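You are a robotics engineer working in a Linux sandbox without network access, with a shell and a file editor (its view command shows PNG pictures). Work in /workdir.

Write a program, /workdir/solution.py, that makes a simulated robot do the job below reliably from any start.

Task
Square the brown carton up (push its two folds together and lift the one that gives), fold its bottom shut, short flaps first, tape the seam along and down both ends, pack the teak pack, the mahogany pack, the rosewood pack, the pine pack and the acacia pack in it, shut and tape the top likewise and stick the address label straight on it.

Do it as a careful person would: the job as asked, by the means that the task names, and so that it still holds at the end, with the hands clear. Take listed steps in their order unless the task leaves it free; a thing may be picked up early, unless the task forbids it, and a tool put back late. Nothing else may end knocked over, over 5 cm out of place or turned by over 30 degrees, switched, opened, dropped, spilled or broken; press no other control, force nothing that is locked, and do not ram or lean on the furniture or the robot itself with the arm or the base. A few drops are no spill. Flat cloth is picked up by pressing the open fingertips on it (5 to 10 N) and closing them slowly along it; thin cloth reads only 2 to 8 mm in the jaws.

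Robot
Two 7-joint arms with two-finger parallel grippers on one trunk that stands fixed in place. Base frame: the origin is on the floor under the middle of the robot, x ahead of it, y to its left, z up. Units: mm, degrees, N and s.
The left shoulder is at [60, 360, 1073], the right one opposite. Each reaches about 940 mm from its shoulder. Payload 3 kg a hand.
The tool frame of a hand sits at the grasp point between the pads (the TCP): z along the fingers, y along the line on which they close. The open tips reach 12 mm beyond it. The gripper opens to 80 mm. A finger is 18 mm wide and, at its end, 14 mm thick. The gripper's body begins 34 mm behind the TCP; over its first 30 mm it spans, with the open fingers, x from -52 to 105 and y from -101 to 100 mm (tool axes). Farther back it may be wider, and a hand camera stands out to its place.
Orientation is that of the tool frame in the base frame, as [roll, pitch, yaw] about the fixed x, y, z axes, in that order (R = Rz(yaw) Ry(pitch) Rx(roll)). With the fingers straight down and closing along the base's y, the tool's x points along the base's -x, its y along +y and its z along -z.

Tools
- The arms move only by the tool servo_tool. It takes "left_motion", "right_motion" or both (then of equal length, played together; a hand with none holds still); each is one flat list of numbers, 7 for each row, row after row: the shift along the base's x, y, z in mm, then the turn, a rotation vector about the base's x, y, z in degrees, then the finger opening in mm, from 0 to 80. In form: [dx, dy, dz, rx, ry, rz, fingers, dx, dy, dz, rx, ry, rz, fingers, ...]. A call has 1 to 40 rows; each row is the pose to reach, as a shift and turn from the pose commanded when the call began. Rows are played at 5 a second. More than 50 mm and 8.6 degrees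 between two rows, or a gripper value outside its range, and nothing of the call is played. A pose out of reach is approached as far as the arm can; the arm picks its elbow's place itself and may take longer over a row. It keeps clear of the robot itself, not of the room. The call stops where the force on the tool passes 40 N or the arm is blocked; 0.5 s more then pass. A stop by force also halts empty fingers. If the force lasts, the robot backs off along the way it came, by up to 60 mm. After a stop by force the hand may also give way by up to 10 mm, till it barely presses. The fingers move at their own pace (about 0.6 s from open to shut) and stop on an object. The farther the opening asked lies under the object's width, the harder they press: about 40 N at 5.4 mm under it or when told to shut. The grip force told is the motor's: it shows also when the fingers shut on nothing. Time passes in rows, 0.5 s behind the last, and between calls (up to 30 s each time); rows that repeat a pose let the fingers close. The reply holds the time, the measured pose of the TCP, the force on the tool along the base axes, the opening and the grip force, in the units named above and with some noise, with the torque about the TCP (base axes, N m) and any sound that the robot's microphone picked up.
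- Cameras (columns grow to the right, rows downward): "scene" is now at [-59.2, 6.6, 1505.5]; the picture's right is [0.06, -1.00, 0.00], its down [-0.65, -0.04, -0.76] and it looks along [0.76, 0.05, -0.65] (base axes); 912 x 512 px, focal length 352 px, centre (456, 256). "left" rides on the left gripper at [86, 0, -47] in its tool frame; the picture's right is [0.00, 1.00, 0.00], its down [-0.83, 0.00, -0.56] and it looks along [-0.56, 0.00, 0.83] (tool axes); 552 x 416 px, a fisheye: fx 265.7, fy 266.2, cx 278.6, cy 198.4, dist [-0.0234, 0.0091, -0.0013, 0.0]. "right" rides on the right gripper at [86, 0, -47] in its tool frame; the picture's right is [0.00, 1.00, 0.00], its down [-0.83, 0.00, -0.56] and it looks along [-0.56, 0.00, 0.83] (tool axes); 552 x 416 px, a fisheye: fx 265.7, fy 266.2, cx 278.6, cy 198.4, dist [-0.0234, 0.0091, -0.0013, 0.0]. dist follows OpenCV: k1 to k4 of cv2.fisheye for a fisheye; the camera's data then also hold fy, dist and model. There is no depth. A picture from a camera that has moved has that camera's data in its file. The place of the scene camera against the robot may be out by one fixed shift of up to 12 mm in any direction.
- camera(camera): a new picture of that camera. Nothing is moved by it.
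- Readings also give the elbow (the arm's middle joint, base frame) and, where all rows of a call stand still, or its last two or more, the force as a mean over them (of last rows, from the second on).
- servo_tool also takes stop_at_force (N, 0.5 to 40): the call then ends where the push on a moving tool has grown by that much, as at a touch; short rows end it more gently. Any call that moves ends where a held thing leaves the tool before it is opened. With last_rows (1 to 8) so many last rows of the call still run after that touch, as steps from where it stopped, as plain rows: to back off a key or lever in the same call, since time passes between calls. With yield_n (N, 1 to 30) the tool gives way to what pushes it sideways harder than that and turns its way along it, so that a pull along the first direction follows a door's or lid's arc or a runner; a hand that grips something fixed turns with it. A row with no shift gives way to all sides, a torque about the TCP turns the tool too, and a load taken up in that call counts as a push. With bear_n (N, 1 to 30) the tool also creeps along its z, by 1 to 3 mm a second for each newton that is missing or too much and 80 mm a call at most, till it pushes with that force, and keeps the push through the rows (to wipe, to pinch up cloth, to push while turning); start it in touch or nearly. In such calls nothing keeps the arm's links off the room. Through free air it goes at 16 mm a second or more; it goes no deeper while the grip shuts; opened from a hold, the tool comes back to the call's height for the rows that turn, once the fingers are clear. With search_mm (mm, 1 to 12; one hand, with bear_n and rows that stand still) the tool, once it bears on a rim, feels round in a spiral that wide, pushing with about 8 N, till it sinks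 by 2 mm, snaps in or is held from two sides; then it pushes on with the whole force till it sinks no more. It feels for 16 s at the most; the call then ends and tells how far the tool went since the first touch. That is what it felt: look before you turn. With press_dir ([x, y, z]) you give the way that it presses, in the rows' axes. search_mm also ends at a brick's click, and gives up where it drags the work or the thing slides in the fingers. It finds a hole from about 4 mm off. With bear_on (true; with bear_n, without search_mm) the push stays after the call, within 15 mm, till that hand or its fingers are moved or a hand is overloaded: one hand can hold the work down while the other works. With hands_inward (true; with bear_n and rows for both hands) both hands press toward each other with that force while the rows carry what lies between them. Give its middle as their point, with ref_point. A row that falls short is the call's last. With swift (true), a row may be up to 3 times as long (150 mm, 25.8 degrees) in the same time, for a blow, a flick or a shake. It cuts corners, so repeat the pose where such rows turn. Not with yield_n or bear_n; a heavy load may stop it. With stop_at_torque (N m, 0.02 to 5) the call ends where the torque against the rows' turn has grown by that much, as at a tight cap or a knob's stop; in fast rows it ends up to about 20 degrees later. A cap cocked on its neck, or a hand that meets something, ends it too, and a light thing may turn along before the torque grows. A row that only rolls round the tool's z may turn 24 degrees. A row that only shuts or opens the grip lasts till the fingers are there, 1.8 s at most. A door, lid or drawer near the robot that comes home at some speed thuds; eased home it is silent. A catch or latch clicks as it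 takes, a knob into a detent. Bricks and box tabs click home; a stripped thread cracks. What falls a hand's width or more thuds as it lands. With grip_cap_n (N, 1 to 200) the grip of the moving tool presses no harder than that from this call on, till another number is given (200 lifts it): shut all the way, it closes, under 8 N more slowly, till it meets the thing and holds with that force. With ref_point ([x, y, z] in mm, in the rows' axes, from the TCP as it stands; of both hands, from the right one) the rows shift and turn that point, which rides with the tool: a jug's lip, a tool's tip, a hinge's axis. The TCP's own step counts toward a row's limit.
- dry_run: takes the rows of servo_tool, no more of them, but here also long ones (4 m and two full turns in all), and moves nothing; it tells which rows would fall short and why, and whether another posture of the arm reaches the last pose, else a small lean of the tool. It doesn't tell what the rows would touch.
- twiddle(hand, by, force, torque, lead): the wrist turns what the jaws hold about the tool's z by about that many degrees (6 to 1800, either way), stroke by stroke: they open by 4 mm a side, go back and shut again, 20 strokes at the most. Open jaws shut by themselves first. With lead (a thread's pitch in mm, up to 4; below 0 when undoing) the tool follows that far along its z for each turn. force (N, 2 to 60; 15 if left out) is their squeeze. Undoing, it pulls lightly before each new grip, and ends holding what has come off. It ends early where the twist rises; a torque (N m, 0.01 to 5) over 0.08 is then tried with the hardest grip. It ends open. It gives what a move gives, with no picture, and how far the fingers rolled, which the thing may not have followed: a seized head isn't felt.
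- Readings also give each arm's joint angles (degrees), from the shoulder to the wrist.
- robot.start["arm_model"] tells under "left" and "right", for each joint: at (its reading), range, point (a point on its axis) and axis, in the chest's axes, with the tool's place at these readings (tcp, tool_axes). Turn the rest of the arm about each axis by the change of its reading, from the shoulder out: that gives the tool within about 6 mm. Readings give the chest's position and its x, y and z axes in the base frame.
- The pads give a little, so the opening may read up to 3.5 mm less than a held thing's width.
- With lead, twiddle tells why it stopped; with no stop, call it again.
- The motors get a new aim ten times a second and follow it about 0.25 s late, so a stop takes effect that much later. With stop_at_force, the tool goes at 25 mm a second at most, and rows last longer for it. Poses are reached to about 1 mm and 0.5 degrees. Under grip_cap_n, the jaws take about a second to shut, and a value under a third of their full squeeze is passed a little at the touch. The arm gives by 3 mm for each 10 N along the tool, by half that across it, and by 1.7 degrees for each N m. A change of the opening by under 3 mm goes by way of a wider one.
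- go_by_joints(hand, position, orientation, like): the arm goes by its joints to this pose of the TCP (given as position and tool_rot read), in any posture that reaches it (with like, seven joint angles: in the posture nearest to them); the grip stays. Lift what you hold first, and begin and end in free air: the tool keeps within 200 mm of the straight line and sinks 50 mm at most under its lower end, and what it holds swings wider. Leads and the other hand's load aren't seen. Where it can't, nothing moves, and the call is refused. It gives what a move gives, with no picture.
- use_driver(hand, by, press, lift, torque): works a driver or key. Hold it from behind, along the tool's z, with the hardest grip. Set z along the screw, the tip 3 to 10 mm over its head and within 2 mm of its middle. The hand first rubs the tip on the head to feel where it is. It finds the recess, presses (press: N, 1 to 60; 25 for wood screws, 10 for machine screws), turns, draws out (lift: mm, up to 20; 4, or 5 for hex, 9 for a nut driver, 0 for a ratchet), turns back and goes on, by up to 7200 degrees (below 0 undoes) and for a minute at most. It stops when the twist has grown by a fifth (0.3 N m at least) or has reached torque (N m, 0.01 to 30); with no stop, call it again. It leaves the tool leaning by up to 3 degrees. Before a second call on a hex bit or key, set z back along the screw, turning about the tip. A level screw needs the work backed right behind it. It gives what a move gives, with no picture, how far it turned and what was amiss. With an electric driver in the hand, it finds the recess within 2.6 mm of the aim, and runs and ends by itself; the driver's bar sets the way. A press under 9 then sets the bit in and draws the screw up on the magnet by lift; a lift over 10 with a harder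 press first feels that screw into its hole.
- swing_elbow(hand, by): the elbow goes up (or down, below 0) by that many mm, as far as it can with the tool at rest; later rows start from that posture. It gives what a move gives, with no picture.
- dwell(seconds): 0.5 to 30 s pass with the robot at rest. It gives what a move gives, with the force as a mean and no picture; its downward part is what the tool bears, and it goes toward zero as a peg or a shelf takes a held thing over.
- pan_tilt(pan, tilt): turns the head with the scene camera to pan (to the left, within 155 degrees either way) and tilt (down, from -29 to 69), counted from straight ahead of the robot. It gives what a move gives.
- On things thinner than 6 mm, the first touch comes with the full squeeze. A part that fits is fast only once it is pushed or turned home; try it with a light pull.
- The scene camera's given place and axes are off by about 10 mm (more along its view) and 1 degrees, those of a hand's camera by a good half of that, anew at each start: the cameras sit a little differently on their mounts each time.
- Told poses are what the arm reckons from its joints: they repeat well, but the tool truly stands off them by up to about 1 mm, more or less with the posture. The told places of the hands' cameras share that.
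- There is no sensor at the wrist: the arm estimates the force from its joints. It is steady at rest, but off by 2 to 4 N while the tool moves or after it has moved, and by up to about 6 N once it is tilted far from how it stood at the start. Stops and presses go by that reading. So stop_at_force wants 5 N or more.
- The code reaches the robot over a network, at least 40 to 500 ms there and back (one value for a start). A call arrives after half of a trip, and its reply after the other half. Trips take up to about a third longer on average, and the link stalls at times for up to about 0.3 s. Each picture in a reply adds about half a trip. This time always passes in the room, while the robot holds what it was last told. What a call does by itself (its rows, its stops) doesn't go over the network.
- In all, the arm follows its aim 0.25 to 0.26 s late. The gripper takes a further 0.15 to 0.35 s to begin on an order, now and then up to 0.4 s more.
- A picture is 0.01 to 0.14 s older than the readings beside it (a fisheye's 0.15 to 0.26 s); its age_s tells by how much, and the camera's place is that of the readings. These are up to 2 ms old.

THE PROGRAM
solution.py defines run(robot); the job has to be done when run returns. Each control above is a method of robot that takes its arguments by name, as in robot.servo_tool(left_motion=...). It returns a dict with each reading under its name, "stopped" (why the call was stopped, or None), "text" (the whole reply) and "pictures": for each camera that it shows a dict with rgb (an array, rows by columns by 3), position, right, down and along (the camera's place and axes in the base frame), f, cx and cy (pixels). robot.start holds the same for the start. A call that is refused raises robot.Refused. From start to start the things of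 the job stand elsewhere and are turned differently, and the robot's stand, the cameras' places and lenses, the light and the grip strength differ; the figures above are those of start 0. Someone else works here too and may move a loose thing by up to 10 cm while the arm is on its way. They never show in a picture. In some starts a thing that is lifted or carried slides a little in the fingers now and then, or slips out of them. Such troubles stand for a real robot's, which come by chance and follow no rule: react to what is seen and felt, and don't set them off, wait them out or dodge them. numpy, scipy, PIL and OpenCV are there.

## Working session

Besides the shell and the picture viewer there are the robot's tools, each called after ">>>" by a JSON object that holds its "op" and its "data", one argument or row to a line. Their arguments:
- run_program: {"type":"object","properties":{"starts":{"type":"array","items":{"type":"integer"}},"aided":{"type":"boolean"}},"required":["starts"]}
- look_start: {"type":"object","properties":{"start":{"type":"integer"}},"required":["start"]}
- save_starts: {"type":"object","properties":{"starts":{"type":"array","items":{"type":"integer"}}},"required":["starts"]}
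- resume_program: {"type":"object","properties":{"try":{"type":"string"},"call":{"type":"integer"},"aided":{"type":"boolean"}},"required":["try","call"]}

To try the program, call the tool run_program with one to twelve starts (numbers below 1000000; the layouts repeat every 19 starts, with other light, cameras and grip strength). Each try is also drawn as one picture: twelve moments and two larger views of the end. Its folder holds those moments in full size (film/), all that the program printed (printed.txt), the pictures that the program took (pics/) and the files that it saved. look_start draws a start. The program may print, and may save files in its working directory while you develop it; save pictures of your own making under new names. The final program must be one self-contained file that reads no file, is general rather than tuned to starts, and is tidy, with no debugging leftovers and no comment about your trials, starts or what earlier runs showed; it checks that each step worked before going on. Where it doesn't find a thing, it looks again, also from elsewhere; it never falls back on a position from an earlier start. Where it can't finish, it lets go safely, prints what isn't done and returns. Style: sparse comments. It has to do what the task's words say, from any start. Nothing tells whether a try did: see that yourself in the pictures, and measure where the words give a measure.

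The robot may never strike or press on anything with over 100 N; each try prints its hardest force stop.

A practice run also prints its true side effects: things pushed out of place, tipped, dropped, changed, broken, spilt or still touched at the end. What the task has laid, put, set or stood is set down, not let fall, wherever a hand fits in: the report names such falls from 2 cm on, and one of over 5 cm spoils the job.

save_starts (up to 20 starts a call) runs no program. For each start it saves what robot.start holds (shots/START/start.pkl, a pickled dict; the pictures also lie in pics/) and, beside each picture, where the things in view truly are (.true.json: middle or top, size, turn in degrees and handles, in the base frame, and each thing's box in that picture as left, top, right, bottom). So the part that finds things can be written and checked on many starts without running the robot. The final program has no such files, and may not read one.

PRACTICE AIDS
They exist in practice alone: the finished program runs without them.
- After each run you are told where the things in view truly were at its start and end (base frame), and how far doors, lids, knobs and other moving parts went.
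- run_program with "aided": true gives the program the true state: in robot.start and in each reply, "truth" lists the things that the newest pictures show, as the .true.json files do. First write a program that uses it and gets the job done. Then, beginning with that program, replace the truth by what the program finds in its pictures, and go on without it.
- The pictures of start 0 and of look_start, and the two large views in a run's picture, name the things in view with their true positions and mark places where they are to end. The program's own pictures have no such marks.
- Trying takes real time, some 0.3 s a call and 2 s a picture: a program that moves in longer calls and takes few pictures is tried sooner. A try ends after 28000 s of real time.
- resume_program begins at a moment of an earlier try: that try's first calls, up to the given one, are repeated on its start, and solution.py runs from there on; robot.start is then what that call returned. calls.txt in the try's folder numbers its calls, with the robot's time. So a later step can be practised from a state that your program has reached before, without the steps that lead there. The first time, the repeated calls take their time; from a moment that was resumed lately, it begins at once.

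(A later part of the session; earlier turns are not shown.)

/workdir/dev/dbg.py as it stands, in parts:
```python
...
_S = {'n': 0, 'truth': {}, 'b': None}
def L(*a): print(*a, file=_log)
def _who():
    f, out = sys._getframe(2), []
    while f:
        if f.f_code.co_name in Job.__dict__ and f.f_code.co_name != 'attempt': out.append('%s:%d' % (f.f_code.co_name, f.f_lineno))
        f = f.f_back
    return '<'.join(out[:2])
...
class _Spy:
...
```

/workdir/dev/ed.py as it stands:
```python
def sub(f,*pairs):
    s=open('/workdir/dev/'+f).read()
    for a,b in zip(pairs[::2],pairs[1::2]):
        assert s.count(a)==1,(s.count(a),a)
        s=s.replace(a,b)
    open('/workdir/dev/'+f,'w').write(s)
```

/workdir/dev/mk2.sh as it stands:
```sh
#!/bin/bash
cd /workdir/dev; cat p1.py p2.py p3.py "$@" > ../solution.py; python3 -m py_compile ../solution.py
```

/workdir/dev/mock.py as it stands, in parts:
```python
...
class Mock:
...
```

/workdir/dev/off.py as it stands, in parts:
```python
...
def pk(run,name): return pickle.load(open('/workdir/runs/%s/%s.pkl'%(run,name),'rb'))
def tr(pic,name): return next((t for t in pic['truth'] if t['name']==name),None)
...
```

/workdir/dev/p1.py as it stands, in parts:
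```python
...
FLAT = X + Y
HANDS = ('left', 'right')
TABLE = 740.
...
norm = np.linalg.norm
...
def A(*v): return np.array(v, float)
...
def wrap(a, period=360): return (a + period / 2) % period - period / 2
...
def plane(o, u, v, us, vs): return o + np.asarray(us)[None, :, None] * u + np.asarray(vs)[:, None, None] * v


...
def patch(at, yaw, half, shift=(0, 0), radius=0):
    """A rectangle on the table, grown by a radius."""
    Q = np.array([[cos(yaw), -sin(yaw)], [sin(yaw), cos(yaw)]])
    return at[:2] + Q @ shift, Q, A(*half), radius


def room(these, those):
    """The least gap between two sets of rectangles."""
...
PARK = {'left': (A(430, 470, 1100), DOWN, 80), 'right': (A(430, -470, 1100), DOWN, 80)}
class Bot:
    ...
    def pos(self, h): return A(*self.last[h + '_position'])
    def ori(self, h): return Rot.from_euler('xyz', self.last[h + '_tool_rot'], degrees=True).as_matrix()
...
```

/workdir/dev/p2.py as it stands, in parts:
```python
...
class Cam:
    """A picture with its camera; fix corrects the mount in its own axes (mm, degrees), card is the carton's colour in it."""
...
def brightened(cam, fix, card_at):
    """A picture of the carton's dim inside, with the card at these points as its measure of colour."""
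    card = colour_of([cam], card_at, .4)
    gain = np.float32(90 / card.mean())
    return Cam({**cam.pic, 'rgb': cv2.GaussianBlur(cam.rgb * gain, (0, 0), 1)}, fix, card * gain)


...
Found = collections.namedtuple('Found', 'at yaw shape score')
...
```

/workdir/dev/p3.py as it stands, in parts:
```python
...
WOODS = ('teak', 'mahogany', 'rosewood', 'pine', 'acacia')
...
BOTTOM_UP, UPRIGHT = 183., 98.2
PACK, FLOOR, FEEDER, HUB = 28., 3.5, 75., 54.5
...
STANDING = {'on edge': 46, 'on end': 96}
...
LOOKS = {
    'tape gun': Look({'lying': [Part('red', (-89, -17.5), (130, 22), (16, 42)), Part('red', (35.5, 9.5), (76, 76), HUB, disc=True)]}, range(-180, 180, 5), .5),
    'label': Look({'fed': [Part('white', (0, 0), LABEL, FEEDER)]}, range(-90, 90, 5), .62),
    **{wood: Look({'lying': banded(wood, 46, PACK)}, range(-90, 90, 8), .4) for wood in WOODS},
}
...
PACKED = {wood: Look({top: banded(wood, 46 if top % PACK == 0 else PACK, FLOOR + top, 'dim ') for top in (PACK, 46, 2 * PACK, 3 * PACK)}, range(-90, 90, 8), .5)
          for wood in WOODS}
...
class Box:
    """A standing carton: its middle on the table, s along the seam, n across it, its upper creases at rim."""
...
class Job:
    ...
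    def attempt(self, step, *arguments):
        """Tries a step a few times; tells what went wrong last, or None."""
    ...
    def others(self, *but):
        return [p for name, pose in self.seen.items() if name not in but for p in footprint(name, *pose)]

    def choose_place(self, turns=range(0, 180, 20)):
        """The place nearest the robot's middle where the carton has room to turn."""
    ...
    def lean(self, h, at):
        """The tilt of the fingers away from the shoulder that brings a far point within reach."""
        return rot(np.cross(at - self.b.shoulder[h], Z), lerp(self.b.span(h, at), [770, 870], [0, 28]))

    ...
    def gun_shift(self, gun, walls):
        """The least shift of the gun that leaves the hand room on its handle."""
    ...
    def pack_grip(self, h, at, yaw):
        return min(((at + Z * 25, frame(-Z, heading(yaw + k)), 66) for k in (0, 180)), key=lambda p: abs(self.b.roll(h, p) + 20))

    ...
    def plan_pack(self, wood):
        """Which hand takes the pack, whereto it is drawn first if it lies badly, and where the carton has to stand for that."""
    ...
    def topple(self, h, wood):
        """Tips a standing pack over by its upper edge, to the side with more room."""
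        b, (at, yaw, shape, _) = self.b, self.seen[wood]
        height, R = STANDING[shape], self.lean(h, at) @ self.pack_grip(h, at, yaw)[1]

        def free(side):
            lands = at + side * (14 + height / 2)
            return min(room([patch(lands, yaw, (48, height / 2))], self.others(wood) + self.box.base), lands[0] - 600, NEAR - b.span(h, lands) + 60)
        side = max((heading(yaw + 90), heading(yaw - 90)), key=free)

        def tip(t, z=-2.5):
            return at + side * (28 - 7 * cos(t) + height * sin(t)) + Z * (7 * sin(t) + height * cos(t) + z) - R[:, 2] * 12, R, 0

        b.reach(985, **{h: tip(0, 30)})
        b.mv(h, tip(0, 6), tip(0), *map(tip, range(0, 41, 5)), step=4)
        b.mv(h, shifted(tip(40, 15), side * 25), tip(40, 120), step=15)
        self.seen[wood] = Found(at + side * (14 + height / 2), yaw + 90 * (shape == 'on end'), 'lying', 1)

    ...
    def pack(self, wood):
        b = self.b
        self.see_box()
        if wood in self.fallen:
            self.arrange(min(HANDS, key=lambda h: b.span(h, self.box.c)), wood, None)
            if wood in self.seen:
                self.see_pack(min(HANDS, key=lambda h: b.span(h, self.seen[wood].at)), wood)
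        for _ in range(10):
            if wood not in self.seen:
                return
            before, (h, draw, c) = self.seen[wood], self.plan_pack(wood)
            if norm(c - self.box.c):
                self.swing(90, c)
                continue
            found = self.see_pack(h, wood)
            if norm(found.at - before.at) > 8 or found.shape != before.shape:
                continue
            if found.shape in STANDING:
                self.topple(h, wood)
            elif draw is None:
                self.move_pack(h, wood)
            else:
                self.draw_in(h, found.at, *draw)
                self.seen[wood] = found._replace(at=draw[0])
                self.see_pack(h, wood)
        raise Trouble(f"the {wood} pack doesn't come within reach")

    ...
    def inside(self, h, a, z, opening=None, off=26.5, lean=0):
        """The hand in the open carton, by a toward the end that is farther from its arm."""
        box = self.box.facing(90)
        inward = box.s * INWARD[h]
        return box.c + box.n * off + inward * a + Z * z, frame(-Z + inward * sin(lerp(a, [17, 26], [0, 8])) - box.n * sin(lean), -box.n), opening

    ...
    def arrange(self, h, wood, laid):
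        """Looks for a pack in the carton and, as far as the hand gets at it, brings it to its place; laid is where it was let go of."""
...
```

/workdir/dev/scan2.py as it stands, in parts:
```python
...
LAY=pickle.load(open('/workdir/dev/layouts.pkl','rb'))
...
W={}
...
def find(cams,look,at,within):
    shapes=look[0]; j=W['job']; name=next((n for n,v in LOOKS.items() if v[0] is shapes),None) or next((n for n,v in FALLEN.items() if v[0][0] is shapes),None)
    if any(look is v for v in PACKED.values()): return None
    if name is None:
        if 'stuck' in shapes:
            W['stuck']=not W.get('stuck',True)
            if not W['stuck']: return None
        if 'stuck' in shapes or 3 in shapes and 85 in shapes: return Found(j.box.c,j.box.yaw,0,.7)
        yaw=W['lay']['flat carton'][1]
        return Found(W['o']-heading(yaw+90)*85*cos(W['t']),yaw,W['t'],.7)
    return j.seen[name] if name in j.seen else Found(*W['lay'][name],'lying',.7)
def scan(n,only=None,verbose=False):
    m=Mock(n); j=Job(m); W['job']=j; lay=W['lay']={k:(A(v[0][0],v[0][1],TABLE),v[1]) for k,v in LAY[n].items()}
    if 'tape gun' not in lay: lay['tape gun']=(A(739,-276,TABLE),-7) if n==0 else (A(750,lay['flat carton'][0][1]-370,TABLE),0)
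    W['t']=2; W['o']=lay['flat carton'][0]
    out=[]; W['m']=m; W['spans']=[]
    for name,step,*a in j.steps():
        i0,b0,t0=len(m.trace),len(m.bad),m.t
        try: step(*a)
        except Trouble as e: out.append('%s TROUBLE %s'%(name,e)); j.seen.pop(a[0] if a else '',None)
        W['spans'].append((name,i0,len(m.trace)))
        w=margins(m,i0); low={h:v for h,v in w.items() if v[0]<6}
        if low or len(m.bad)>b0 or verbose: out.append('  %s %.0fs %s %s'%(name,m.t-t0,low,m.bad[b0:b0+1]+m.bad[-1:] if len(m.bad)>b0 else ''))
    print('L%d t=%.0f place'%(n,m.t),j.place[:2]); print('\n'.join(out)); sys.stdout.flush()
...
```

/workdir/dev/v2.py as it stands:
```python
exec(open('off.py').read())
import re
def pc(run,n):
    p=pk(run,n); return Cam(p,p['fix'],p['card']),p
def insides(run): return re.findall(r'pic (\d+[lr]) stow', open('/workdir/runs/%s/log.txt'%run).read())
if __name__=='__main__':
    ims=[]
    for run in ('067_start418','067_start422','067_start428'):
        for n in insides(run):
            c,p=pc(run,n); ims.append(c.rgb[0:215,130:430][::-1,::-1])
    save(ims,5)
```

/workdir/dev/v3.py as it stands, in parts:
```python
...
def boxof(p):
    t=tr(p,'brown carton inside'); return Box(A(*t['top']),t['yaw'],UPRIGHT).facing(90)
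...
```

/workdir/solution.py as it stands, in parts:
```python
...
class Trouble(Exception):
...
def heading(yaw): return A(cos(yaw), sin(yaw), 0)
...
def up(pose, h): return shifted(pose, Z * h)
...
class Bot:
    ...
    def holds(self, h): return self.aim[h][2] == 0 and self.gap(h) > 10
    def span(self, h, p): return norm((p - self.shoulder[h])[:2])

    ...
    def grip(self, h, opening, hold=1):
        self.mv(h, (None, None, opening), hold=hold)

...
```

```bash
cd /workdir/dev; cat > v5.py <<'E'
from v2 import *
from v3 import boxof
import sys
class FB:
    def __init__(s): s.moves=[]; s.mount={}; s.aim={}
    def park(s,*a): pass
    def reach(s,*a,**k): pass
    def mv(s,*a,**k): pass
    def shoot(s,h): return s.cam
for st in sys.argv[1:]:
    run='067_start'+st; j=Job.__new__(Job); j.b=b=FB(); j.free_ends=[-1,1]; j.stack=0; out=[]
    j.regrip=lambda h,a,z: out.append('REGRIP %.0f %.0f'%(a,z)); j.shove=lambda *a: out.append('SHOVE %s'%(a,)); j.enter=lambda *a: None
    for wood,n in zip(WOODS,insides(run)):
        p=pk(run,n); h={'l':'left','r':'right'}[n[-1]]; j.box=boxof(p); b.cam=Cam(p,p['fix']); b.mount[h]=p['fix']; b.aim[h]=j.inside(h,0,235); j.seen={wood:1}
        t=tr(p,wood+' pack'); P=A(*t['centre']); box=j.box
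        laid=Found(P*FLAT,box.yaw+90,j.stack+PACK,True)
        cam=brightened(b.cam,p['fix'],plane(box.c + Z * 7, box.s, box.n, range(-115, 116, 5), range(-20, 81, 5)))
        f=find([cam],PACKED[wood],box.c,(70,105))
        j.arrange(h,wood,laid)
        out.append('%s a=%.0f n=%.0f %s -> %s %s'%(wood[:2],(P-box.c)@box.s,(P-box.c)@box.n,f and '%d %.2f e%.0f y%.0f'%(f.shape,f.score,norm((f.at-P)[:2]),wrap(f.yaw-t['yaw'],180)),j.free_ends,j.stack))
    print(st,' | '.join(out))
E
python3 v5.py 418 419 421 422 424 427 428 431 434 435 436
```

```text
418 te a=-93 n=25 28 0.86 e1 y-0 -> [1] 0 | ma a=99 n=24 28 0.88 e2 y0 -> [] 0 | ro a=-0 n=25 28 0.92 e0 y-1 -> [] 28.0 | pi a=-0 n=24 56 0.84 e2 y-1 -> [] 56.0 | ac a=-0 n=28 84 0.95 e1 y0 -> [] 84.0
419 te a=-93 n=26 28 0.76 e3 y-0 -> [1] 0 | ma a=97 n=24 28 0.87 e3 y0 -> [] 0 | ro a=0 n=26 28 0.87 e1 y0 -> [] 28.0 | pi a=-1 n=27 56 0.79 e1 y0 -> [] 56.0 | ac a=-1 n=27 84 0.91 e1 y-0 -> [] 84.0
421 te a=-94 n=26 28 0.84 e2 y0 -> [1] 0 | ma a=97 n=20 28 0.88 e3 y-0 -> [] 0 | ro a=0 n=26 28 0.91 e1 y1 -> [] 28.0 | pi a=-1 n=27 56 0.92 e0 y-1 -> [] 56.0 | ac a=-1 n=27 84 0.88 e1 y0 -> [] 84.0
422 te a=-93 n=25 28 0.84 e2 y0 -> [1] 0 | ma a=97 n=23 28 0.89 e2 y-0 -> [] 0 | ro a=1 n=26 28 0.90 e1 y-0 -> [] 28.0 | pi a=1 n=25 56 0.91 e1 y0 -> [] 56.0 | ac a=1 n=26 84 0.95 e1 y0 -> [] 84.0
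424 te a=-94 n=28 28 0.82 e0 y0 -> [1] 0 | ma a=97 n=24 28 0.90 e1 y-0 -> [] 0 | ro a=1 n=25 28 0.88 e1 y-1 -> [] 28.0 | pi a=1 n=26 56 0.90 e1 y-1 -> [] 56.0 | ac a=1 n=27 84 0.73 e1 y0 -> [] 84.0
427 
428 te a=-93 n=24 28 0.85 e2 y-0 -> [1] 0 | ma a=97 n=24 28 0.87 e1 y-0 -> [] 0 | ro a=-1 n=28 28 0.87 e1 y0 -> [] 28.0 | pi a=-0 n=26 56 0.90 e1 y0 -> [] 56.0 | ac a=2 n=26 84 0.92 e2 y0 -> [] 84.0
431 te a=-94 n=24 28 0.82 e2 y0 -> [1] 0 | ma a=97 n=24 28 0.88 e2 y-0 -> [] 0 | ro a=0 n=25 28 0.88 e0 y0 -> [] 28.0 | pi a=10 n=24 56 0.76 e0 y-1 -> [] 56.0 | ac a=-0 n=27 84 0.91 e0 y-0 -> [] 84.0
434 te a=-94 n=24 28 0.82 e2 y-0 -> [1] 0 | ma a=98 n=22 28 0.90 e0 y0 -> [] 0 | ro a=-1 n=24 28 0.93 e1 y-0 -> [] 28.0 | pi a=0 n=26 56 0.90 e1 y0 -> [] 56.0 | ac a=0 n=28 84 0.95 e1 y1 -> [] 84.0
435 te a=-95 n=23 28 0.84 e3 y0 -> [1] 0 | ma a=96 n=24 28 0.88 e1 y0 -> [] 0 | ro a=-3 n=25 28 0.93 e1 y-0 -> [] 28.0 | pi a=-3 n=27 56 0.88 e0 y-0 -> [] 56.0 | ac a=-3 n=26 84 0.94 e1 y-0 -> [] 84.0
436 te a=-93 n=23 28 0.83 e0 y-0 -> [1] 0 | ma a=98 n=24 28 0.89 e1 y-0 -> [] 0 | ro a=2 n=28 28 0.94 e1 y0 -> [] 28.0 | pi a=2 n=28 56 0.88 e1 y-1 -> [] 56.0 | ac a=2 n=29 84 0.91 e1 y-1 -> [] 84.0
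```

```bash
cd /workdir/dev; cat > mc.py <<'E'
import sys; sys.argv=sys.argv[:1]+sys.argv[1:]
args=sys.argv[1:]
from scan2 import *
import scan2, time
rng=np.random.default_rng(int(args[0])); N=int(args[1])
fails=0; tot=0
for it in range(N):
    n=int(rng.integers(19)); m=Mock(n); j=Job(m); W['job']=j
    lay=W['lay']={k:(A(v[0][0],v[0][1],TABLE),v[1]) for k,v in LAY[n].items()}
    if 'tape gun' not in lay: lay['tape gun']=(A(739,-276,TABLE),-7) if n==0 else (A(750,lay['flat carton'][0][1]-370,TABLE),0)
    j.seen={k:Found(*lay[k],'lying',.7) for k in LOOKS}; j.gun_home=j.seen['tape gun'].at; j.choose_place(); j.box=Box(j.place,90,UPRIGHT)
    g=j.seen['tape gun']; j.seen['tape gun']=g._replace(at=g.at+j.gun_shift(g,j.box.base))
    k=int(rng.integers(5)); wood=WOODS[k]
    for w in WOODS[:k]: del j.seen[w]
    try:
        for _ in range(4):
            h,draw,c=j.plan_pack(wood); j.box=Box(c,90,UPRIGHT)
            if draw: j.seen[wood]=j.seen[wood]._replace(at=draw[0])
    except Trouble: print('normal fails',n,wood); continue
    at,yaw=j.seen[wood][:2]
    for _ in range(50):
        t=rng.random(); p=at+(j.box.c-at)*t+A(*rng.normal(0,25,2),0); y=yaw+rng.normal(0,35)
        if room([patch(p,y,(48,23))],j.others(wood)+j.box.base)>0 and p[0]>575: break
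    else: continue
    shape=rng.choice(['lying','on edge','on end'],p=[.7,.2,.1])
    j.seen[wood]=Found(p,y,str(shape),.7); j.fallen.add(wood); tot+=1
    j.b.aim=dict(PARK); 
    for hh in HANDS: j.b.aim[hh]=(j.b.pos(hh),j.b.ori(hh),80)
    acts=[]
    for nm in ('swing','topple','draw_in','move_pack'):
        def f(*a,nm=nm,o=getattr(j,nm)):
            acts.append(nm[:4]+(':%d'%a[1][1] if nm=='swing' else ':'+a[0][0])); 
            if nm=='swing': j.box=Box(a[1],90,UPRIGHT); return
            if nm=='move_pack': del j.seen[a[1]]; return
            return o(*a)
        setattr(j,nm,f)
    j.arrange=lambda *a:None; j.see_box=lambda: j.box
    c0=j.box.c; t0=time.time()
    try: j.pack(wood); res='ok'
    except Trouble as e: res='FAIL %s'%e; fails+=1
    if res!='ok' or m.bad or len(args)>2: print('L%d'%n,wood,shape,p[:2],'%.0f'%y,'box',c0[:2],acts,res,len(m.bad) and m.bad[0],'%.1fs'%(time.time()-t0),flush=True)
print(fails,tot)
E
(timeout 500 python3 mc.py 1 150 > s1.txt 2>&1 &) ; timeout 500 python3 mc.py 2 150 > s2.txt 2>&1; sleep 10; cat s1.txt s2.txt | cut -c1-260
```

```text
L13 mahogany on edge [805. 391.] -101 box [675. 120.] ['topp:l', 'move:l'] ok (25.2, 'left', array([872., 378., 801.]), 8, 0, array([  -2.,   80.,    1.,   29.,   -1.,   72., -102.])) 0.1s
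L13 pine lying [777. 245.] -44 box [675. 100.] [] FAIL the pine pack is out of reach 0 0.7s
L16 pine on edge [765.  91.] 99 box [ 645. -100.] ['topp:l', 'move:l'] ok (21.0, 'left', array([824., 100., 795.]), 4, 0, array([ 18.,  84.,   1.,  22.,  -1.,  74., -62.])) 0.2s
L9 rosewood on edge [809. 166.] 99 box [675. -40.] ['topp:l'] FAIL the rosewood pack is out of reach (22.1, 'left', array([848., 172., 795.]), 3, 0, array([ 13.,  82.,   0.,  25.,  -0.,  72., -68.])) 0.4s
L16 pine on edge [806.  71.] 7 box [ 645. -100.] [] FAIL the pine pack is out of reach 0 0.3s
3 150
L16 pine on end [772.  52.] 103 box [ 645. -100.] ['swin:-140', 'topp:l', 'draw:l', 'swin:-100', 'move:l'] ok (18.7, 'left', array([818.,  63., 844.]), 3, 0, array([ 21.,  76.,   1.,  30.,  -1.,  73., -56.])) 0.8s
L9 mahogany on end [626. 150.] -5 box [675. -10.] [] FAIL the mahogany pack is out of reach 0 0.7s
L17 teak on end [605. 153.] -36 box [675. -30.] ['swin:-120', 'topp:r', 'swin:-100', 'move:l'] ok (30.2, 'right', array([642., 203., 840.]), 3, 0, array([  44.,   75.,    1.,   31.,   -1.,   74., -100.])) 0.2s
L10 mahogany on end [763. 210.] -84 box [675.  10.] ['topp:l', 'move:l'] ok (24.8, 'left', array([863., 221., 839.]), 9, 0, array([ 10.,  76.,   0.,  29.,  -0.,  75., -74.])) 0.1s
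L16 pine lying [793.  50.] 72 box [ 645. -100.] [] FAIL the pine pack is out of reach 0 0.3s
L6 rosewood on edge [792. 158.] -62 box [675. -40.] ['swin:-80', 'topp:l', 'move:l'] ok (22.1, 'left', array([853., 190., 801.]), 7, 0, array([ 12.,  83.,   1.,  22.,  -1.,  75., -50.])) 0.1s
2 150
```

```bash
cd /workdir/runs; for d in 058_* 059_* 060_* 061_* 062_* 063_* 064_* 065_* 067_*; do [ -f $d/log.txt ] && grep -A1 -E '^  !! ' $d/log.txt | grep -A1 -iE "left the|held" | grep '^#' | sed -E 's/ q\[[^]]*\]//g; s/\[ +/[/g; s/ +/ /g' | cut -c1-150 | sed "s/^/$d /"; done; grep -h -E '^  !! ' 06[27]_*/log.txt | cut -c1-90 | sort | uniq -c
```

```text
060_start218 #670 t=1154 tape:986 | r [714. -261. 831.] g[0. 0. 0.] F[-1. 1. 1.] 0.0/24
060_start222 #157 t=280 tape:986 | r [653. -121. 1168.] g[0. 0. 0.] F[1. 1. 0.] 0.0/30 heard: thud
062_start400 #167 t=336 tape:1006 | r [778. -154. 801.] g[0. 0. 0.] F[2. 2. 1.] 0.0/27
062_start402 #385 t=637 stow:1135<move_pack:1124 | l [686. 33. 974.] g[0. 0. 0.] F[0. -1. -1.] 0.0/22 heard: thud
062_start402 #596 t=988 tape:992 | r [660. -272. 1072.] g[0. 0. 0.] F[-2. 1. 0.] 0.0/21 heard: thud
062_start403 #413 t=723 stow:1135<move_pack:1124 | l [701. -3. 975.] g[0. 0. 0.] F[-1. -4. 1.] 0.0/29 heard: thud
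062_start413 #695 t=1213 tape:992 | r [773. -374. 830.] g[0. 0. 0.] F[0. -1. 1.] 0.0/29
067_start420 #598 t=1015 tape:1065 | r [767. 18. 1087.] g[0. 0. 0.] F[-1. -2. -1.] 0.0/20 heard: thud
067_start424 #494 t=981 stow:1233<move_pack:1222 | l [811. 198. 974.] g[0. 0. 0.] F[-1. 0. -3.] 0.0/30 heard: thud
067_start424 #697 t=1365 tape:1060 | r [707. -335. 829.] g[0. 0. 0.] F[0. 1. 0.] 0.0/30
067_start424 #815 t=1598 tape:1065 | r [641. -23. 1086.] g[0. 0. 0.] F[-1. 1. -3.] 0.0/34 heard: thud
067_start427 #358 t=612 stow:1233<move_pack:1222 | l [686. -9. 975.] g[0. 0. 0.] F[-1. -0. 0.] 0.0/19 heard: thud
067_start434 #547 t=916 stow:1233<move_pack:1222 | l [673. 90. 975.] g[0. 0. 0.] F[-1. -2. -1.] 0.0/18 heard: thud
067_start436 #758 t=1424 tape:1075 | r [780. -263. 793.] g[0. 0. 0.] F[-0. 1. -0.] 0.0/31 heard: thud
067_start436 #759 t=1425 withdraw:596 | l [682. 41. 973.] g[0. 0. 0.] F[-2. -0. 0.] 60.0/0
     18   !! a pose is out of reach ['right hand out of reach, approached as far as the arm can: r
      1   !! stopped in row 1 (right hand): the force on the tool changed by as much as was asked;
      2   !! stopped in row 1 (right hand): the held thing left the tool; the commanded pose is no
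      1   !! stopped in row 11 (left hand): the held thing left the tool; the commanded pose is no
      1   !! stopped in row 12 (left hand): the held thing left the tool; the commanded pose is no
      2   !! stopped in row 19 (right hand): the held thing left the tool; the commanded pose is n
      1   !! stopped in row 2 (left hand): the held thing left the tool; the commanded pose is now
      1   !! stopped in row 2 (right hand): the force on the tool passed its limit at 40 N (the re
      1   !! stopped in row 3 (right hand): the held thing left the tool; the commanded pose is no
      2   !! stopped in row 5 (right hand): the force on the tool passed its limit at 40 N (the re
      1   !! stopped in row 5 (right hand): the force on the tool passed its limit at 49 N (the re
      1   !! stopped in row 6 (left hand): the held thing left the tool; the commanded pose is now
      1   !! stopped in row 6 (right hand): the held thing left the tool; the commanded pose is no
      1   !! stopped in row 7 (right hand): the held thing left the tool; the commanded pose is no
      1   !! stopped in row 8 (left hand): the held thing left the tool; the commanded pose is now
      1   !! stopped in row 8 (right hand): the held thing left the tool; the commanded pose is no
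```

```bash
cd /workdir/dev; cp p3.py p3.b5; python3 - <<'E'
from ed import sub
sub('p3.py', """        b, (at, yaw, shape, _) = self.b, self.seen[wood]
        height, R = STANDING[shape], self.lean(h, at) @ self.pack_grip(h, at, yaw)[1]
""", """        b, (at, yaw, shape, _) = self.b, self.seen[wood]
        height = STANDING[shape]
""", """        side = max((heading(yaw + 90), heading(yaw - 90)), key=free)
""", """        side = max((heading(yaw + 90), heading(yaw - 90)), key=free)
        R = self.lean(h, max(at, at + side * (30 + height * .6), key=lambda p: b.span(h, p))) @ self.pack_grip(h, at, yaw)[1]
""")
E
cat > drop.py <<'E'


# ---- dev only: lets go of a carried thing on purpose, to exercise the recovery
_D = {'rng': None, 'gun': 0, 'pack': 0}
_RATE = {'gun': .011, 'pack': .016}
_MOST = {'gun': 3, 'pack': 4}
_play2 = Bot.play
def _dropping(b, rows, **o):
    if _D['rng'] is None: _D['rng'] = np.random.default_rng(int(abs(b.last['left_position'][0] * 1000 + b.last['right_position'][1] * 10)))
    f, names = sys._getframe(1), []
    while f: names.append(f.f_code.co_name); f = f.f_back
    kind = 'gun' if 'tape' in names and not {'lay_strip', 'ready_gun'} & set(names) else 'pack' if 'move_pack' in names and 'regrip' not in names else None
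    for h, r in rows.items():
        if kind and len(rows) == 1 and b.holds(h) and r[-1][2] == 0 and _D[kind] < _MOST[kind]:
            for k in range(len(r)):
                if norm(r[k][0] - (r[k - 1] if k else b.aim[h])[0]) > 4 and _D['rng'].random() < _RATE[kind]:
                    _D[kind] += 1
                    _play2(b, {h: r[:k + 1] + [(*r[k][:2], 80)] * 4}, **o)
                    _play2(b, {h: [(*r[k][:2], 0)] * 2})
                    L('  FORCED DROP', kind, r[k][0].round(), _who()); print('t=%.0f #%d forced drop of %s at %s' % (b.last['time'], _S['n'], kind, r[k][0].round()))
                    b.sounds.append('thud')
                    raise Trouble('forced drop')
    return _play2(b, rows, **o)
Bot.play = _dropping
E
./mk2.sh dbg.py drop.py; python3 mc.py 3 40 2>&1 | cut -c1-200; python3 - <<'E'
# smoke test of the dev build's wrappers on the mock
import sys,os; sys.path.insert(0,'/workdir/dev'); os.makedirs('/tmp/smoke',exist_ok=True); os.chdir('/tmp/smoke')
from mock import Mock
exec(open('/workdir/solution.py').read())
j=Job(_Spy(Mock(0))); b=j.b; b.park()
Bot.holds=lambda b,h: b.aim[h][2]==0
_RATE['gun']=.5
def tape():
    b.grip('right',0); b.mv('right',up(b.aim['right'],-200))
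try: tape()
except Trouble as e: print('ok',e)
j.seen={'teak':Found(A(1,2,3),0,'lying',1)}; j.box=Box(A(600,0,0),90,98)
print(j.attempt(lambda: None)); print(os.listdir('.'))
E
```

```text
0 40
t=11 #7 forced drop of gun at [ 430. -470. 1020.]
ok forced drop
None
['log.txt', 'state007.pk']
```

>>> {"op": "run_program", "data": {
  "starts": [437,438,439,442,443,444,446,447,448,450,453,454],
  "aided": true
}}

```text
start 437: the program ran to its end; ended at 796 s after 520 calls; force stops 0; side effects: teak pack was dropped, not set down; teak pack was let fall 12 cm into its place; picture: runs/068_start437/film.png
truly, at the start (base frame, mm): teak pack middle [670.0, 475.0, 754.0], turned -128.0 degrees; brown carton inside top [681.0, 104.0, 828.0], turned -101.0 degrees; mahogany pack middle [655.0, 333.0, 754.0], turned -122.0 degrees; rosewood pack middle [792.0, 330.0, 754.0], turned -28.0 degrees; pine pack middle [915.0, 256.0, 754.0], turned -137.0 degrees; acacia pack middle [804.0, 466.0, 754.0], turned 158.0 degrees; address label middle [842.0, -448.0, 815.0], turned -98.0 degrees; brown carton back bottom flap middle [600.0, -54.0, 752.0], turned to 0.0 degrees (shut 90.0, open 0.0); brown carton right bottom flap middle [598.0, -89.0, 745.0], turned to -0.0 degrees (shut 90.0, open 0.0); brown carton front bottom flap middle [632.0, 113.0, 742.0], turned to 0.0 degrees (shut 90.0, open 0.0); brown carton back wall middle [693.0, -72.0, 752.0], turned to 178.0 degrees (shut 90.0, open 0.0); brown carton left bottom flap middle [643.0, 147.0, 749.0], turned to 0.0 degrees (shut 90.0, open 0.0)
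truly, at the end (base frame, mm): brown carton middle [587.0, -23.0, 792.0], turned 90.0 degrees; teak pack middle [686.0, -21.0, 758.0], turned -180.0 degrees; brown carton inside top [674.0, -22.0, 748.0], turned 90.0 degrees; mahogany pack middle [655.0, 333.0, 754.0], turned -122.0 degrees; rosewood pack middle [792.0, 330.0, 754.0], turned -28.0 degrees; pine pack middle [915.0, 256.0, 754.0], turned -137.0 degrees; acacia pack middle [804.0, 466.0, 754.0], turned 158.0 degrees; address label middle [842.0, -448.0, 815.0], turned -98.0 degrees
truly, parts that move: brown carton back bottom flap turns from 90 (shut) to 0 (open) degrees: 0 at the start, 0 to 90.3 on the way, 90.1 at the end; brown carton right bottom flap turns from 90 (shut) to 0 (open) degrees: -0 at the start, -0 to 153.9 on the way, 89.9 at the end; brown carton front bottom flap turns from 90 (shut) to 0 (open) degrees: 0 at the start, -0.4 to 90.4 on the way, 90.1 at the end; brown carton back wall turns from 90 (shut) to 0 (open) degrees: 178 at the start, 46 to 178 on the way, 90.8 at the end; brown carton left bottom flap turns from 90 (shut) to 0 (open) degrees: 0 at the start, 0 to 154.1 on the way, 89.9 at the end; brown carton back top flap turns from 90 (shut) to 0 (open) degrees: 0 at the start, -0.1 to 1.1 on the way, 0.2 at the end; brown carton left wall turns from 90 (shut) to 0 (open) degrees: 2 at the start, 2 to 134 on the way, 89.2 at the end; brown carton left top flap turns from 90 (shut) to 0 (open) degrees: 0 at the start, 0 to 0 on the way, -0 at the end
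t=599 #350 forced drop of pack at [670. 476. 805.]
t=599 #350 pack: forced drop
t=654 #392 forced drop of pack at [687. -21. 891.]
t=654 #392 pack: forced drop
t=702 #429 pack: a pose is out of reach
t=789 #515 pack: the teak can't be made out
Stopped: the teak can't be made out. Not done: pack the teak pack; pack the mahogany pack; pack the rosewood pack; pack the pine pack; pack the acacia pack; bring the carton to the middle; fold the top's short flaps; turn the carton; fold the top's long flaps; tape the top's seam and one end; turn the carton round; tape the top's other end; stick the label on; put the tape gun back

start 438: the program ran to its end; ended at 1371 s after 797 calls; force stops 4, the hardest at 44 N; side effects: sample gun on the floor; rosewood pack was dropped, not set down; picture: runs/068_start438/film.png
truly, at the start (base frame, mm): brown carton middle [659.0, 211.0, 742.0], turned -75.0 degrees; teak pack middle [600.0, 557.0, 754.0], turned -100.0 degrees; brown carton inside top [616.0, 199.0, 828.0], turned -75.0 degrees; mahogany pack middle [616.0, 440.0, 754.0], turned 13.0 degrees; rosewood pack middle [752.0, 439.0, 754.0], turned -128.0 degrees; pine pack middle [943.0, 470.0, 754.0], turned -6.0 degrees; acacia pack middle [826.0, 591.0, 754.0], turned -131.0 degrees; address label middle [768.0, -362.0, 815.0], turned -61.0 degrees; brown carton back bottom flap middle [611.0, 23.0, 752.0], turned to 0.0 degrees (shut 90.0, open 0.0); brown carton back wall middle [702.0, 46.0, 752.0], turned to 178.0 degrees (shut 90.0, open 0.0); brown carton left bottom flap middle [563.0, 222.0, 749.0], turned to 0.0 degrees (shut 90.0, open 0.0); brown carton back top flap middle [793.0, 70.0, 752.0], turned to 0.0 degrees (shut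 90.0, open 0.0); brown carton front bottom flap middle [569.0, 187.0, 742.0], turned to 0.0 degrees (shut 90.0, open 0.0); red tape gun middle [811.0, -135.0, 769.0], turned 2.0 degrees; brown carton left wall middle [650.0, 245.0, 749.0], turned to 2.0 degrees (shut 90.0, open 0.0); brown carton front top flap middle [750.0, 234.0, 742.0], turned to 0.0 degrees (shut 90.0, open 0.0)
truly, at the end (base frame, mm): brown carton middle [681.0, 146.0, 792.0], turned 5.0 degrees; mahogany pack middle [787.0, 44.0, 761.0], turned -85.0 degrees; rosewood pack middle [737.0, 28.0, 761.0], turned 95.0 degrees; address label middle [768.0, -362.0, 815.0], turned -61.0 degrees
truly, parts that move: brown carton back bottom flap turns from 90 (shut) to 0 (open) degrees: 0 at the start, 0 to 90.4 on the way, 90 at the end; brown carton back wall turns from 90 (shut) to 0 (open) degrees: 178 at the start, 45.5 to 178 on the way, 90.1 at the end; brown carton left bottom flap turns from 90 (shut) to 0 (open) degrees: 0 at the start, 0 to 154.3 on the way, 89.7 at the end; brown carton back top flap turns from 90 (shut) to 0 (open) degrees: 0 at the start, -2 to 27.2 on the way, 20.4 at the end; brown carton front bottom flap turns from 90 (shut) to 0 (open) degrees: 0 at the start, 0 to 90.4 on the way, 90 at the end; brown carton left wall turns from 90 (shut) to 0 (open) degrees: 2 at the start, 2 to 134.5 on the way, 89.9 at the end; brown carton front top flap turns from 90 (shut) to 0 (open) degrees: 0 at the start, -0.4 to 27.3 on the way, 20.1 at the end; brown carton left top flap turns from 90 (shut) to 0 (open) degrees: 0 at the start, -1.6 to 137.3 on the way, 83.4 at the end
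t=484 #251 forced drop of gun at [ 448.   45. 1175.]
t=484 #251 tape: forced drop
t=653 #363 forced drop of pack at [689.  57. 891.]
t=653 #363 pack: forced drop
t=808 #461 forced drop of pack at [706. 135. 975.]
t=808 #461 pack: forced drop
t=953 #548 forced drop of pack at [824. 456. 805.]
t=953 #548 pack: forced drop
t=1269 #726 fold_long: stopped in row 13 (left hand): the force on the tool passed its limit 
t=1301 #747 fold_long: stopped in row 12 (left hand): the force on the tool passed its limit 
t=1330 #768 fold_long: stopped in row 12 (left hand): the force on the tool passed its limit 
t=1359 #789 fold_long: stopped in row 12 (right hand): the force on the tool passed its limit
Stopped: stopped in row 12 (right hand): the force on the tool passed its limit at 44 N (the readings are from after the stop); the commanded pose is now the measured one. Not done: fold the top's long flaps; tape the top's seam and one end; turn the carton round; tape the top's other end; stick the label on; put the tape gun back

start 439: the program ran to its end; ended at 883 s after 493 calls; force stops 0; side effects: teak pack was dropped, not set down; teak pack was let fall 20 cm into its place; picture: runs/068_start439/film.png
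truly, at the start (base frame, mm): teak pack middle [594.0, 321.0, 754.0], turned 5.0 degrees; brown carton inside top [678.0, 131.0, 828.0], turned -96.0 degrees; mahogany pack middle [711.0, 325.0, 754.0], turned 96.0 degrees; rosewood pack middle [800.0, 383.0, 754.0], turned 102.0 degrees; pine pack middle [903.0, 399.0, 754.0], turned -100.0 degrees; acacia pack middle [626.0, 454.0, 754.0], turned 85.0 degrees; address label middle [669.0, -447.0, 815.0], turned -70.0 degrees; brown carton back bottom flap middle [611.0, -32.0, 752.0], turned to 0.0 degrees (shut 90.0, open 0.0); brown carton right bottom flap middle [611.0, -68.0, 745.0], turned to -0.0 degrees (shut 90.0, open 0.0); brown carton back wall middle [704.0, -42.0, 752.0], turned to 178.0 degrees (shut 90.0, open 0.0); brown carton front bottom flap middle [629.0, 137.0, 742.0], turned to 0.0 degrees (shut 90.0, open 0.0); brown carton left bottom flap middle [637.0, 171.0, 749.0], turned to 0.0 degrees (shut 90.0, open 0.0); brown carton back top flap middle [797.0, -53.0, 752.0], turned to 0.0 degrees (shut 90.0, open 0.0); red tape gun middle [748.0, -261.0, 769.0], turned 3.0 degrees; brown carton left wall middle [726.0, 161.0, 749.0], turned to 2.0 degrees (shut 90.0, open 0.0)
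truly, at the end (base frame, mm): brown carton middle [589.0, 8.0, 792.0], turned 90.0 degrees; mahogany pack middle [691.0, 394.0, 754.0], turned 95.0 degrees; rosewood pack middle [800.0, 383.0, 754.0], turned 102.0 degrees; pine pack middle [903.0, 399.0, 754.0], turned -100.0 degrees; acacia pack middle [626.0, 454.0, 754.0], turned 85.0 degrees; address label middle [669.0, -447.0, 815.0], turned -70.0 degrees; label feeder middle [693.0, -438.0, 777.0], turned -70.0 degrees
truly, parts that move: brown carton back bottom flap turns from 90 (shut) to 0 (open) degrees: 0 at the start, 0 to 90.4 on the way, 90.2 at the end; brown carton right bottom flap turns from 90 (shut) to 0 (open) degrees: -0 at the start, -0 to 153.8 on the way, 89.9 at the end; brown carton back wall turns from 90 (shut) to 0 (open) degrees: 178 at the start, 45.2 to 178 on the way, 90.2 at the end; brown carton front bottom flap turns from 90 (shut) to 0 (open) degrees: 0 at the start, -0.2 to 90.4 on the way, 90.2 at the end; brown carton left bottom flap turns from 90 (shut) to 0 (open) degrees: 0 at the start, 0 to 154.8 on the way, 89.9 at the end; brown carton back top flap turns from 90 (shut) to 0 (open) degrees: 0 at the start, 0 to 1.1 on the way, 0.2 at the end; brown carton left wall turns from 90 (shut) to 0 (open) degrees: 2 at the start, 2 to 134.8 on the way, 89.8 at the end; brown carton left top flap turns from 90 (shut) to 0 (open) degrees: 0 at the start, 0 to 0.2 on the way, 0.2 at the end
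t=543 #266 forced drop of gun at [ 664. -211. 1168.]
t=543 #266 tape: forced drop
t=712 #371 forced drop of pack at [652. 125. 975.]
t=712 #371 pack: forced drop
t=766 #410 pack: it is nowhere to be seen
t=820 #449 pack: it is nowhere to be seen
t=875 #488 pack: it is nowhere to be seen
Stopped: it is nowhere to be seen. Not done: pack the teak pack; pack the mahogany pack; pack the rosewood pack; pack the pine pack; pack the acacia pack; bring the carton to the middle; fold the top's short flaps; turn the carton; fold the top's long flaps; tape the top's seam and one end; turn the carton round; tape the top's other end; stick the label on; put the tape gun back

start 442: the program ran to its end; ended at 460 s after 248 calls; force stops 0; side effects: none; picture: runs/068_start442/film.png
truly, at the start (base frame, mm): brown carton middle [730.0, 65.0, 742.0], turned -90.0 degrees; teak pack middle [605.0, 280.0, 754.0], turned -86.0 degrees; brown carton inside top [685.0, 65.0, 828.0], turned -90.0 degrees; mahogany pack middle [594.0, 399.0, 754.0], turned 38.0 degrees; rosewood pack middle [734.0, 265.0, 754.0], turned 15.0 degrees; pine pack middle [894.0, 352.0, 754.0], turned -127.0 degrees; acacia pack middle [697.0, 413.0, 754.0], turned -74.0 degrees; address label middle [725.0, -465.0, 815.0], turned -90.0 degrees; brown carton back bottom flap middle [636.0, -105.0, 752.0], turned to 0.0 degrees (shut 90.0, open 0.0); brown carton right bottom flap middle [640.0, -140.0, 745.0], turned to -0.0 degrees (shut 90.0, open 0.0); brown carton front bottom flap middle [636.0, 65.0, 742.0], turned to 0.0 degrees (shut 90.0, open 0.0); brown carton left bottom flap middle [640.0, 100.0, 749.0], turned to 0.0 degrees (shut 90.0, open 0.0)
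truly, at the end (base frame, mm): brown carton middle [669.0, 68.0, 876.0], turned -176.0 degrees; teak pack middle [605.0, 280.0, 754.0], turned -86.0 degrees; brown carton inside top [675.0, -19.0, 921.0], turned -176.0 degrees; mahogany pack middle [594.0, 399.0, 754.0], turned 38.0 degrees; rosewood pack middle [734.0, 265.0, 754.0], turned 15.0 degrees; pine pack middle [894.0, 352.0, 754.0], turned -127.0 degrees; acacia pack middle [697.0, 413.0, 754.0], turned -74.0 degrees; address label middle [725.0, -465.0, 815.0], turned -90.0 degrees
truly, parts that move: brown carton back bottom flap turns from 90 (shut) to 0 (open) degrees: 0 at the start, 0 to 90.6 on the way, 90.6 at the end; brown carton right bottom flap turns from 90 (shut) to 0 (open) degrees: -0 at the start, -0 to 153.3 on the way, 96.8 at the end; brown carton front bottom flap turns from 90 (shut) to 0 (open) degrees: 0 at the start, -0.1 to 90.7 on the way, 90.7 at the end; brown carton left bottom flap turns from 90 (shut) to 0 (open) degrees: 0 at the start, 0 to 154 on the way, 97.3 at the end; brown carton back wall turns from 90 (shut) to 0 (open) degrees: 178 at the start, 45.8 to 178 on the way, 90.4 at the end; brown carton left wall turns from 90 (shut) to 0 (open) degrees: 2 at the start, 2 to 134.2 on the way, 89.6 at the end; brown carton back top flap turns from 90 (shut) to 0 (open) degrees: 0 at the start, -0.5 to 1 on the way, 0.3 at the end; brown carton right wall turns from 90 (shut) to 0 (open) degrees: 2 at the start, 2 to 91.8 on the way, 89.6 at the end
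t=318 #158 forced drop of gun at [ 650. -272. 1168.]
t=318 #158 tape: forced drop
t=382 #198 forced drop of gun at [ 765.  -16. 1134.]
t=382 #198 tape: forced drop
t=426 #226 tape: a pose is out of reach
t=448 #240 tape: a pose is out of reach
Stopped: a pose is out of reach. Not done: tape the bottom's seam and one end; turn the carton round; tape the bottom's other end; turn the carton; lay it on its side; stand it upright; pack the teak pack; pack the mahogany pack; pack the rosewood pack; pack the pine pack; pack the acacia pack; bring the carton to the middle; fold the top's short flaps; turn the carton; fold the top's long flaps; tape the top's seam and one end; turn the carton round; tape the top's other end; stick the label on; put the tape gun back

start 443: the program ran to its end; ended at 1537 s after 927 calls; force stops 0; side effects: rosewood pack was dropped, not set down; acacia pack was dropped, not set down; rosewood pack was let fall 16 cm into its place; acacia pack was let fall 6 cm into its place; picture: runs/068_start443/film.png
truly, at the start (base frame, mm): brown carton middle [730.0, 15.0, 742.0], turned -90.0 degrees; teak pack middle [581.0, 299.0, 754.0], turned 86.0 degrees; brown carton inside top [685.0, 15.0, 828.0], turned -90.0 degrees; mahogany pack middle [701.0, 301.0, 754.0], turned -25.0 degrees; rosewood pack middle [857.0, 191.0, 754.0], turned 138.0 degrees; pine pack middle [723.0, 445.0, 754.0], turned -167.0 degrees; acacia pack middle [824.0, 328.0, 754.0], turned 15.0 degrees; address label middle [725.0, -515.0, 815.0], turned -90.0 degrees; brown carton back bottom flap middle [636.0, -155.0, 752.0], turned to 0.0 degrees (shut 90.0, open 0.0); brown carton right bottom flap middle [640.0, -190.0, 745.0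], turned to -0.0 degrees (shut 90.0, open 0.0); brown carton back wall middle [730.0, -155.0, 752.0], turned to 178.0 degrees (shut 90.0, open 0.0); red tape gun middle [744.0, -363.0, 769.0], turned 5.0 degrees; brown carton back top flap middle [824.0, -155.0, 752.0], turned to 0.0 degrees (shut 90.0, open 0.0); brown carton front bottom flap middle [636.0, 15.0, 742.0], turned to 0.0 degrees (shut 90.0, open 0.0); brown carton left bottom flap middle [640.0, 50.0, 749.0], turned to 0.0 degrees (shut 90.0, open 0.0); brown carton left wall middle [730.0, 50.0, 749.0], turned to 2.0 degrees (shut 90.0, open 0.0)
truly, at the end (base frame, mm): brown carton middle [558.0, -80.0, 792.0], turned 90.0 degrees; rosewood pack middle [655.0, -79.0, 758.0], turned -180.0 degrees; pine pack middle [673.0, -78.0, 785.0], turned -179.0 degrees; acacia pack middle [667.0, -79.0, 813.0], turned 1.0 degrees; address label middle [725.0, -515.0, 815.0], turned -90.0 degrees; brown carton left top flap middle [646.0, -200.0, 882.0], turned to -0.2 degrees (shut 90.0, open 0.0)
truly, parts that move: brown carton back bottom flap turns from 90 (shut) to 0 (open) degrees: 0 at the start, 0 to 90.4 on the way, 90 at the end; brown carton right bottom flap turns from 90 (shut) to 0 (open) degrees: -0 at the start, -0 to 155.3 on the way, 89.7 at the end; brown carton back wall turns from 90 (shut) to 0 (open) degrees: 178 at the start, 45.9 to 178 on the way, 90.7 at the end; brown carton back top flap turns from 90 (shut) to 0 (open) degrees: 0 at the start, -1.7 to 1 on the way, -1.5 at the end; brown carton front bottom flap turns from 90 (shut) to 0 (open) degrees: 0 at the start, -0.2 to 90.4 on the way, 90 at the end; brown carton left bottom flap turns from 90 (shut) to 0 (open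) degrees: 0 at the start, 0 to 153.8 on the way, 89.7 at the end; brown carton left wall turns from 90 (shut) to 0 (open) degrees: 2 at the start, 2 to 134.1 on the way, 89.3 at the end; brown carton left top flap turns from 90 (shut) to 0 (open) degrees: 0 at the start, -0.3 to 0 on the way, -0.2 at the end
t=531 #265 forced drop of gun at [ 573. -165. 1173.]
t=531 #265 tape: forced drop
t=713 #377 forced drop of pack at [704. -21. 820.]
t=906 #491 forced drop of pack at [687. -40. 935.]
t=906 #491 pack: forced drop
t=998 #547 forced drop of pack at [703. 181. 975.]
t=998 #547 pack: forced drop
t=1161 #649 forced drop of pack at [670. -79. 886.]
t=1161 #649 pack: forced drop
t=1320 #766 pack: the acacia can't be made out
t=1472 #881 pack: the acacia can't be made out
t=1528 #921 pack: a pose is out of reach
Stopped: a pose is out of reach. Not done: pack the acacia pack; bring the carton to the middle; fold the top's short flaps; turn the carton; fold the top's long flaps; tape the top's seam and one end; turn the carton round; tape the top's other end; stick the label on; put the tape gun back

start 444: the program ran to its end; ended at 442 s after 261 calls; force stops 0; side effects: none; picture: runs/068_start444/film.png
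truly, at the start (base frame, mm): brown carton middle [670.0, 198.0, 742.0], turned -69.0 degrees; teak pack middle [601.0, 392.0, 754.0], turned 168.0 degrees; brown carton inside top [628.0, 182.0, 828.0], turned -69.0 degrees; mahogany pack middle [785.0, 446.0, 754.0], turned -104.0 degrees; rosewood pack middle [922.0, 576.0, 754.0], turned 91.0 degrees; pine pack middle [898.0, 431.0, 754.0], turned 161.0 degrees; acacia pack middle [760.0, 574.0, 754.0], turned -173.0 degrees; address label middle [803.0, -354.0, 815.0], turned -91.0 degrees; brown carton back bottom flap middle [642.0, 6.0, 752.0], turned to 0.0 degrees (shut 90.0, open 0.0); brown carton back wall middle [730.0, 39.0, 752.0], turned to 178.0 degrees (shut 90.0, open 0.0); red tape gun middle [764.0, -197.0, 769.0], turned -3.0 degrees; brown carton back top flap middle [818.0, 72.0, 752.0], turned to 0.0 degrees (shut 90.0, open 0.0); brown carton front bottom flap middle [582.0, 165.0, 742.0], turned to 0.0 degrees (shut 90.0, open 0.0); brown carton left bottom flap middle [574.0, 199.0, 749.0], turned to 0.0 degrees (shut 90.0, open 0.0); brown carton left wall middle [658.0, 231.0, 749.0], turned to 2.0 degrees (shut 90.0, open 0.0); brown carton front top flap middle [758.0, 231.0, 742.0], turned to 0.0 degrees (shut 90.0, open 0.0)
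truly, at the end (base frame, mm): brown carton middle [670.0, 129.0, 876.0], turned -175.0 degrees; teak pack middle [601.0, 392.0, 754.0], turned 168.0 degrees; brown carton inside top [677.0, 43.0, 921.0], turned -175.0 degrees; mahogany pack middle [785.0, 446.0, 754.0], turned -104.0 degrees; rosewood pack middle [922.0, 576.0, 754.0], turned 91.0 degrees; pine pack middle [898.0, 431.0, 754.0], turned 161.0 degrees; acacia pack middle [760.0, 574.0, 754.0], turned -173.0 degrees; address label middle [803.0, -354.0, 815.0], turned -91.0 degrees
truly, parts that move: brown carton back bottom flap turns from 90 (shut) to 0 (open) degrees: 0 at the start, 0 to 90.3 on the way, 52.9 at the end; brown carton back wall turns from 90 (shut) to 0 (open) degrees: 178 at the start, 45.1 to 178 on the way, 90.7 at the end; brown carton back top flap turns from 90 (shut) to 0 (open) degrees: 0 at the start, 0 to 0.9 on the way, 0.8 at the end; brown carton front bottom flap turns from 90 (shut) to 0 (open) degrees: 0 at the start, 0 to 90.3 on the way, 52.9 at the end; brown carton left bottom flap turns from 90 (shut) to 0 (open) degrees: 0 at the start, 0 to 151.2 on the way, 90 at the end; brown carton left wall turns from 90 (shut) to 0 (open) degrees: 2 at the start, 2 to 134.9 on the way, 89.3 at the end; brown carton front top flap turns from 90 (shut) to 0 (open) degrees: 0 at the start, 0 to 1.2 on the way, 1.2 at the end; brown carton left top flap turns from 90 (shut) to 0 (open) degrees: 0 at the start, 0 to 0 on the way, -0 at the end
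t=291 #152 forced drop of gun at [ 696. -112. 1168.]
t=291 #152 tape: forced drop
t=336 #188 tape: it is nowhere to be seen
t=383 #222 tape: it is nowhere to be seen
t=432 #256 tape: it is nowhere to be seen
Stopped: it is nowhere to be seen. Not done: tape the bottom's seam and one end; turn the carton round; tape the bottom's other end; turn the carton; lay it on its side; stand it upright; pack the teak pack; pack the mahogany pack; pack the rosewood pack; pack the pine pack; pack the acacia pack; bring the carton to the middle; fold the top's short flaps; turn the carton; fold the top's long flaps; tape the top's seam and one end; turn the carton round; tape the top's other end; stick the label on; put the tape gun back

start 446: the program ran to its end; ended at 1112 s after 714 calls; force stops 0; side effects: teak pack was dropped, not set down; pine pack was dropped, not set down; teak pack was let fall 18 cm into its place; pine pack was let fall 19 cm into its place; picture: runs/068_start446/film.png
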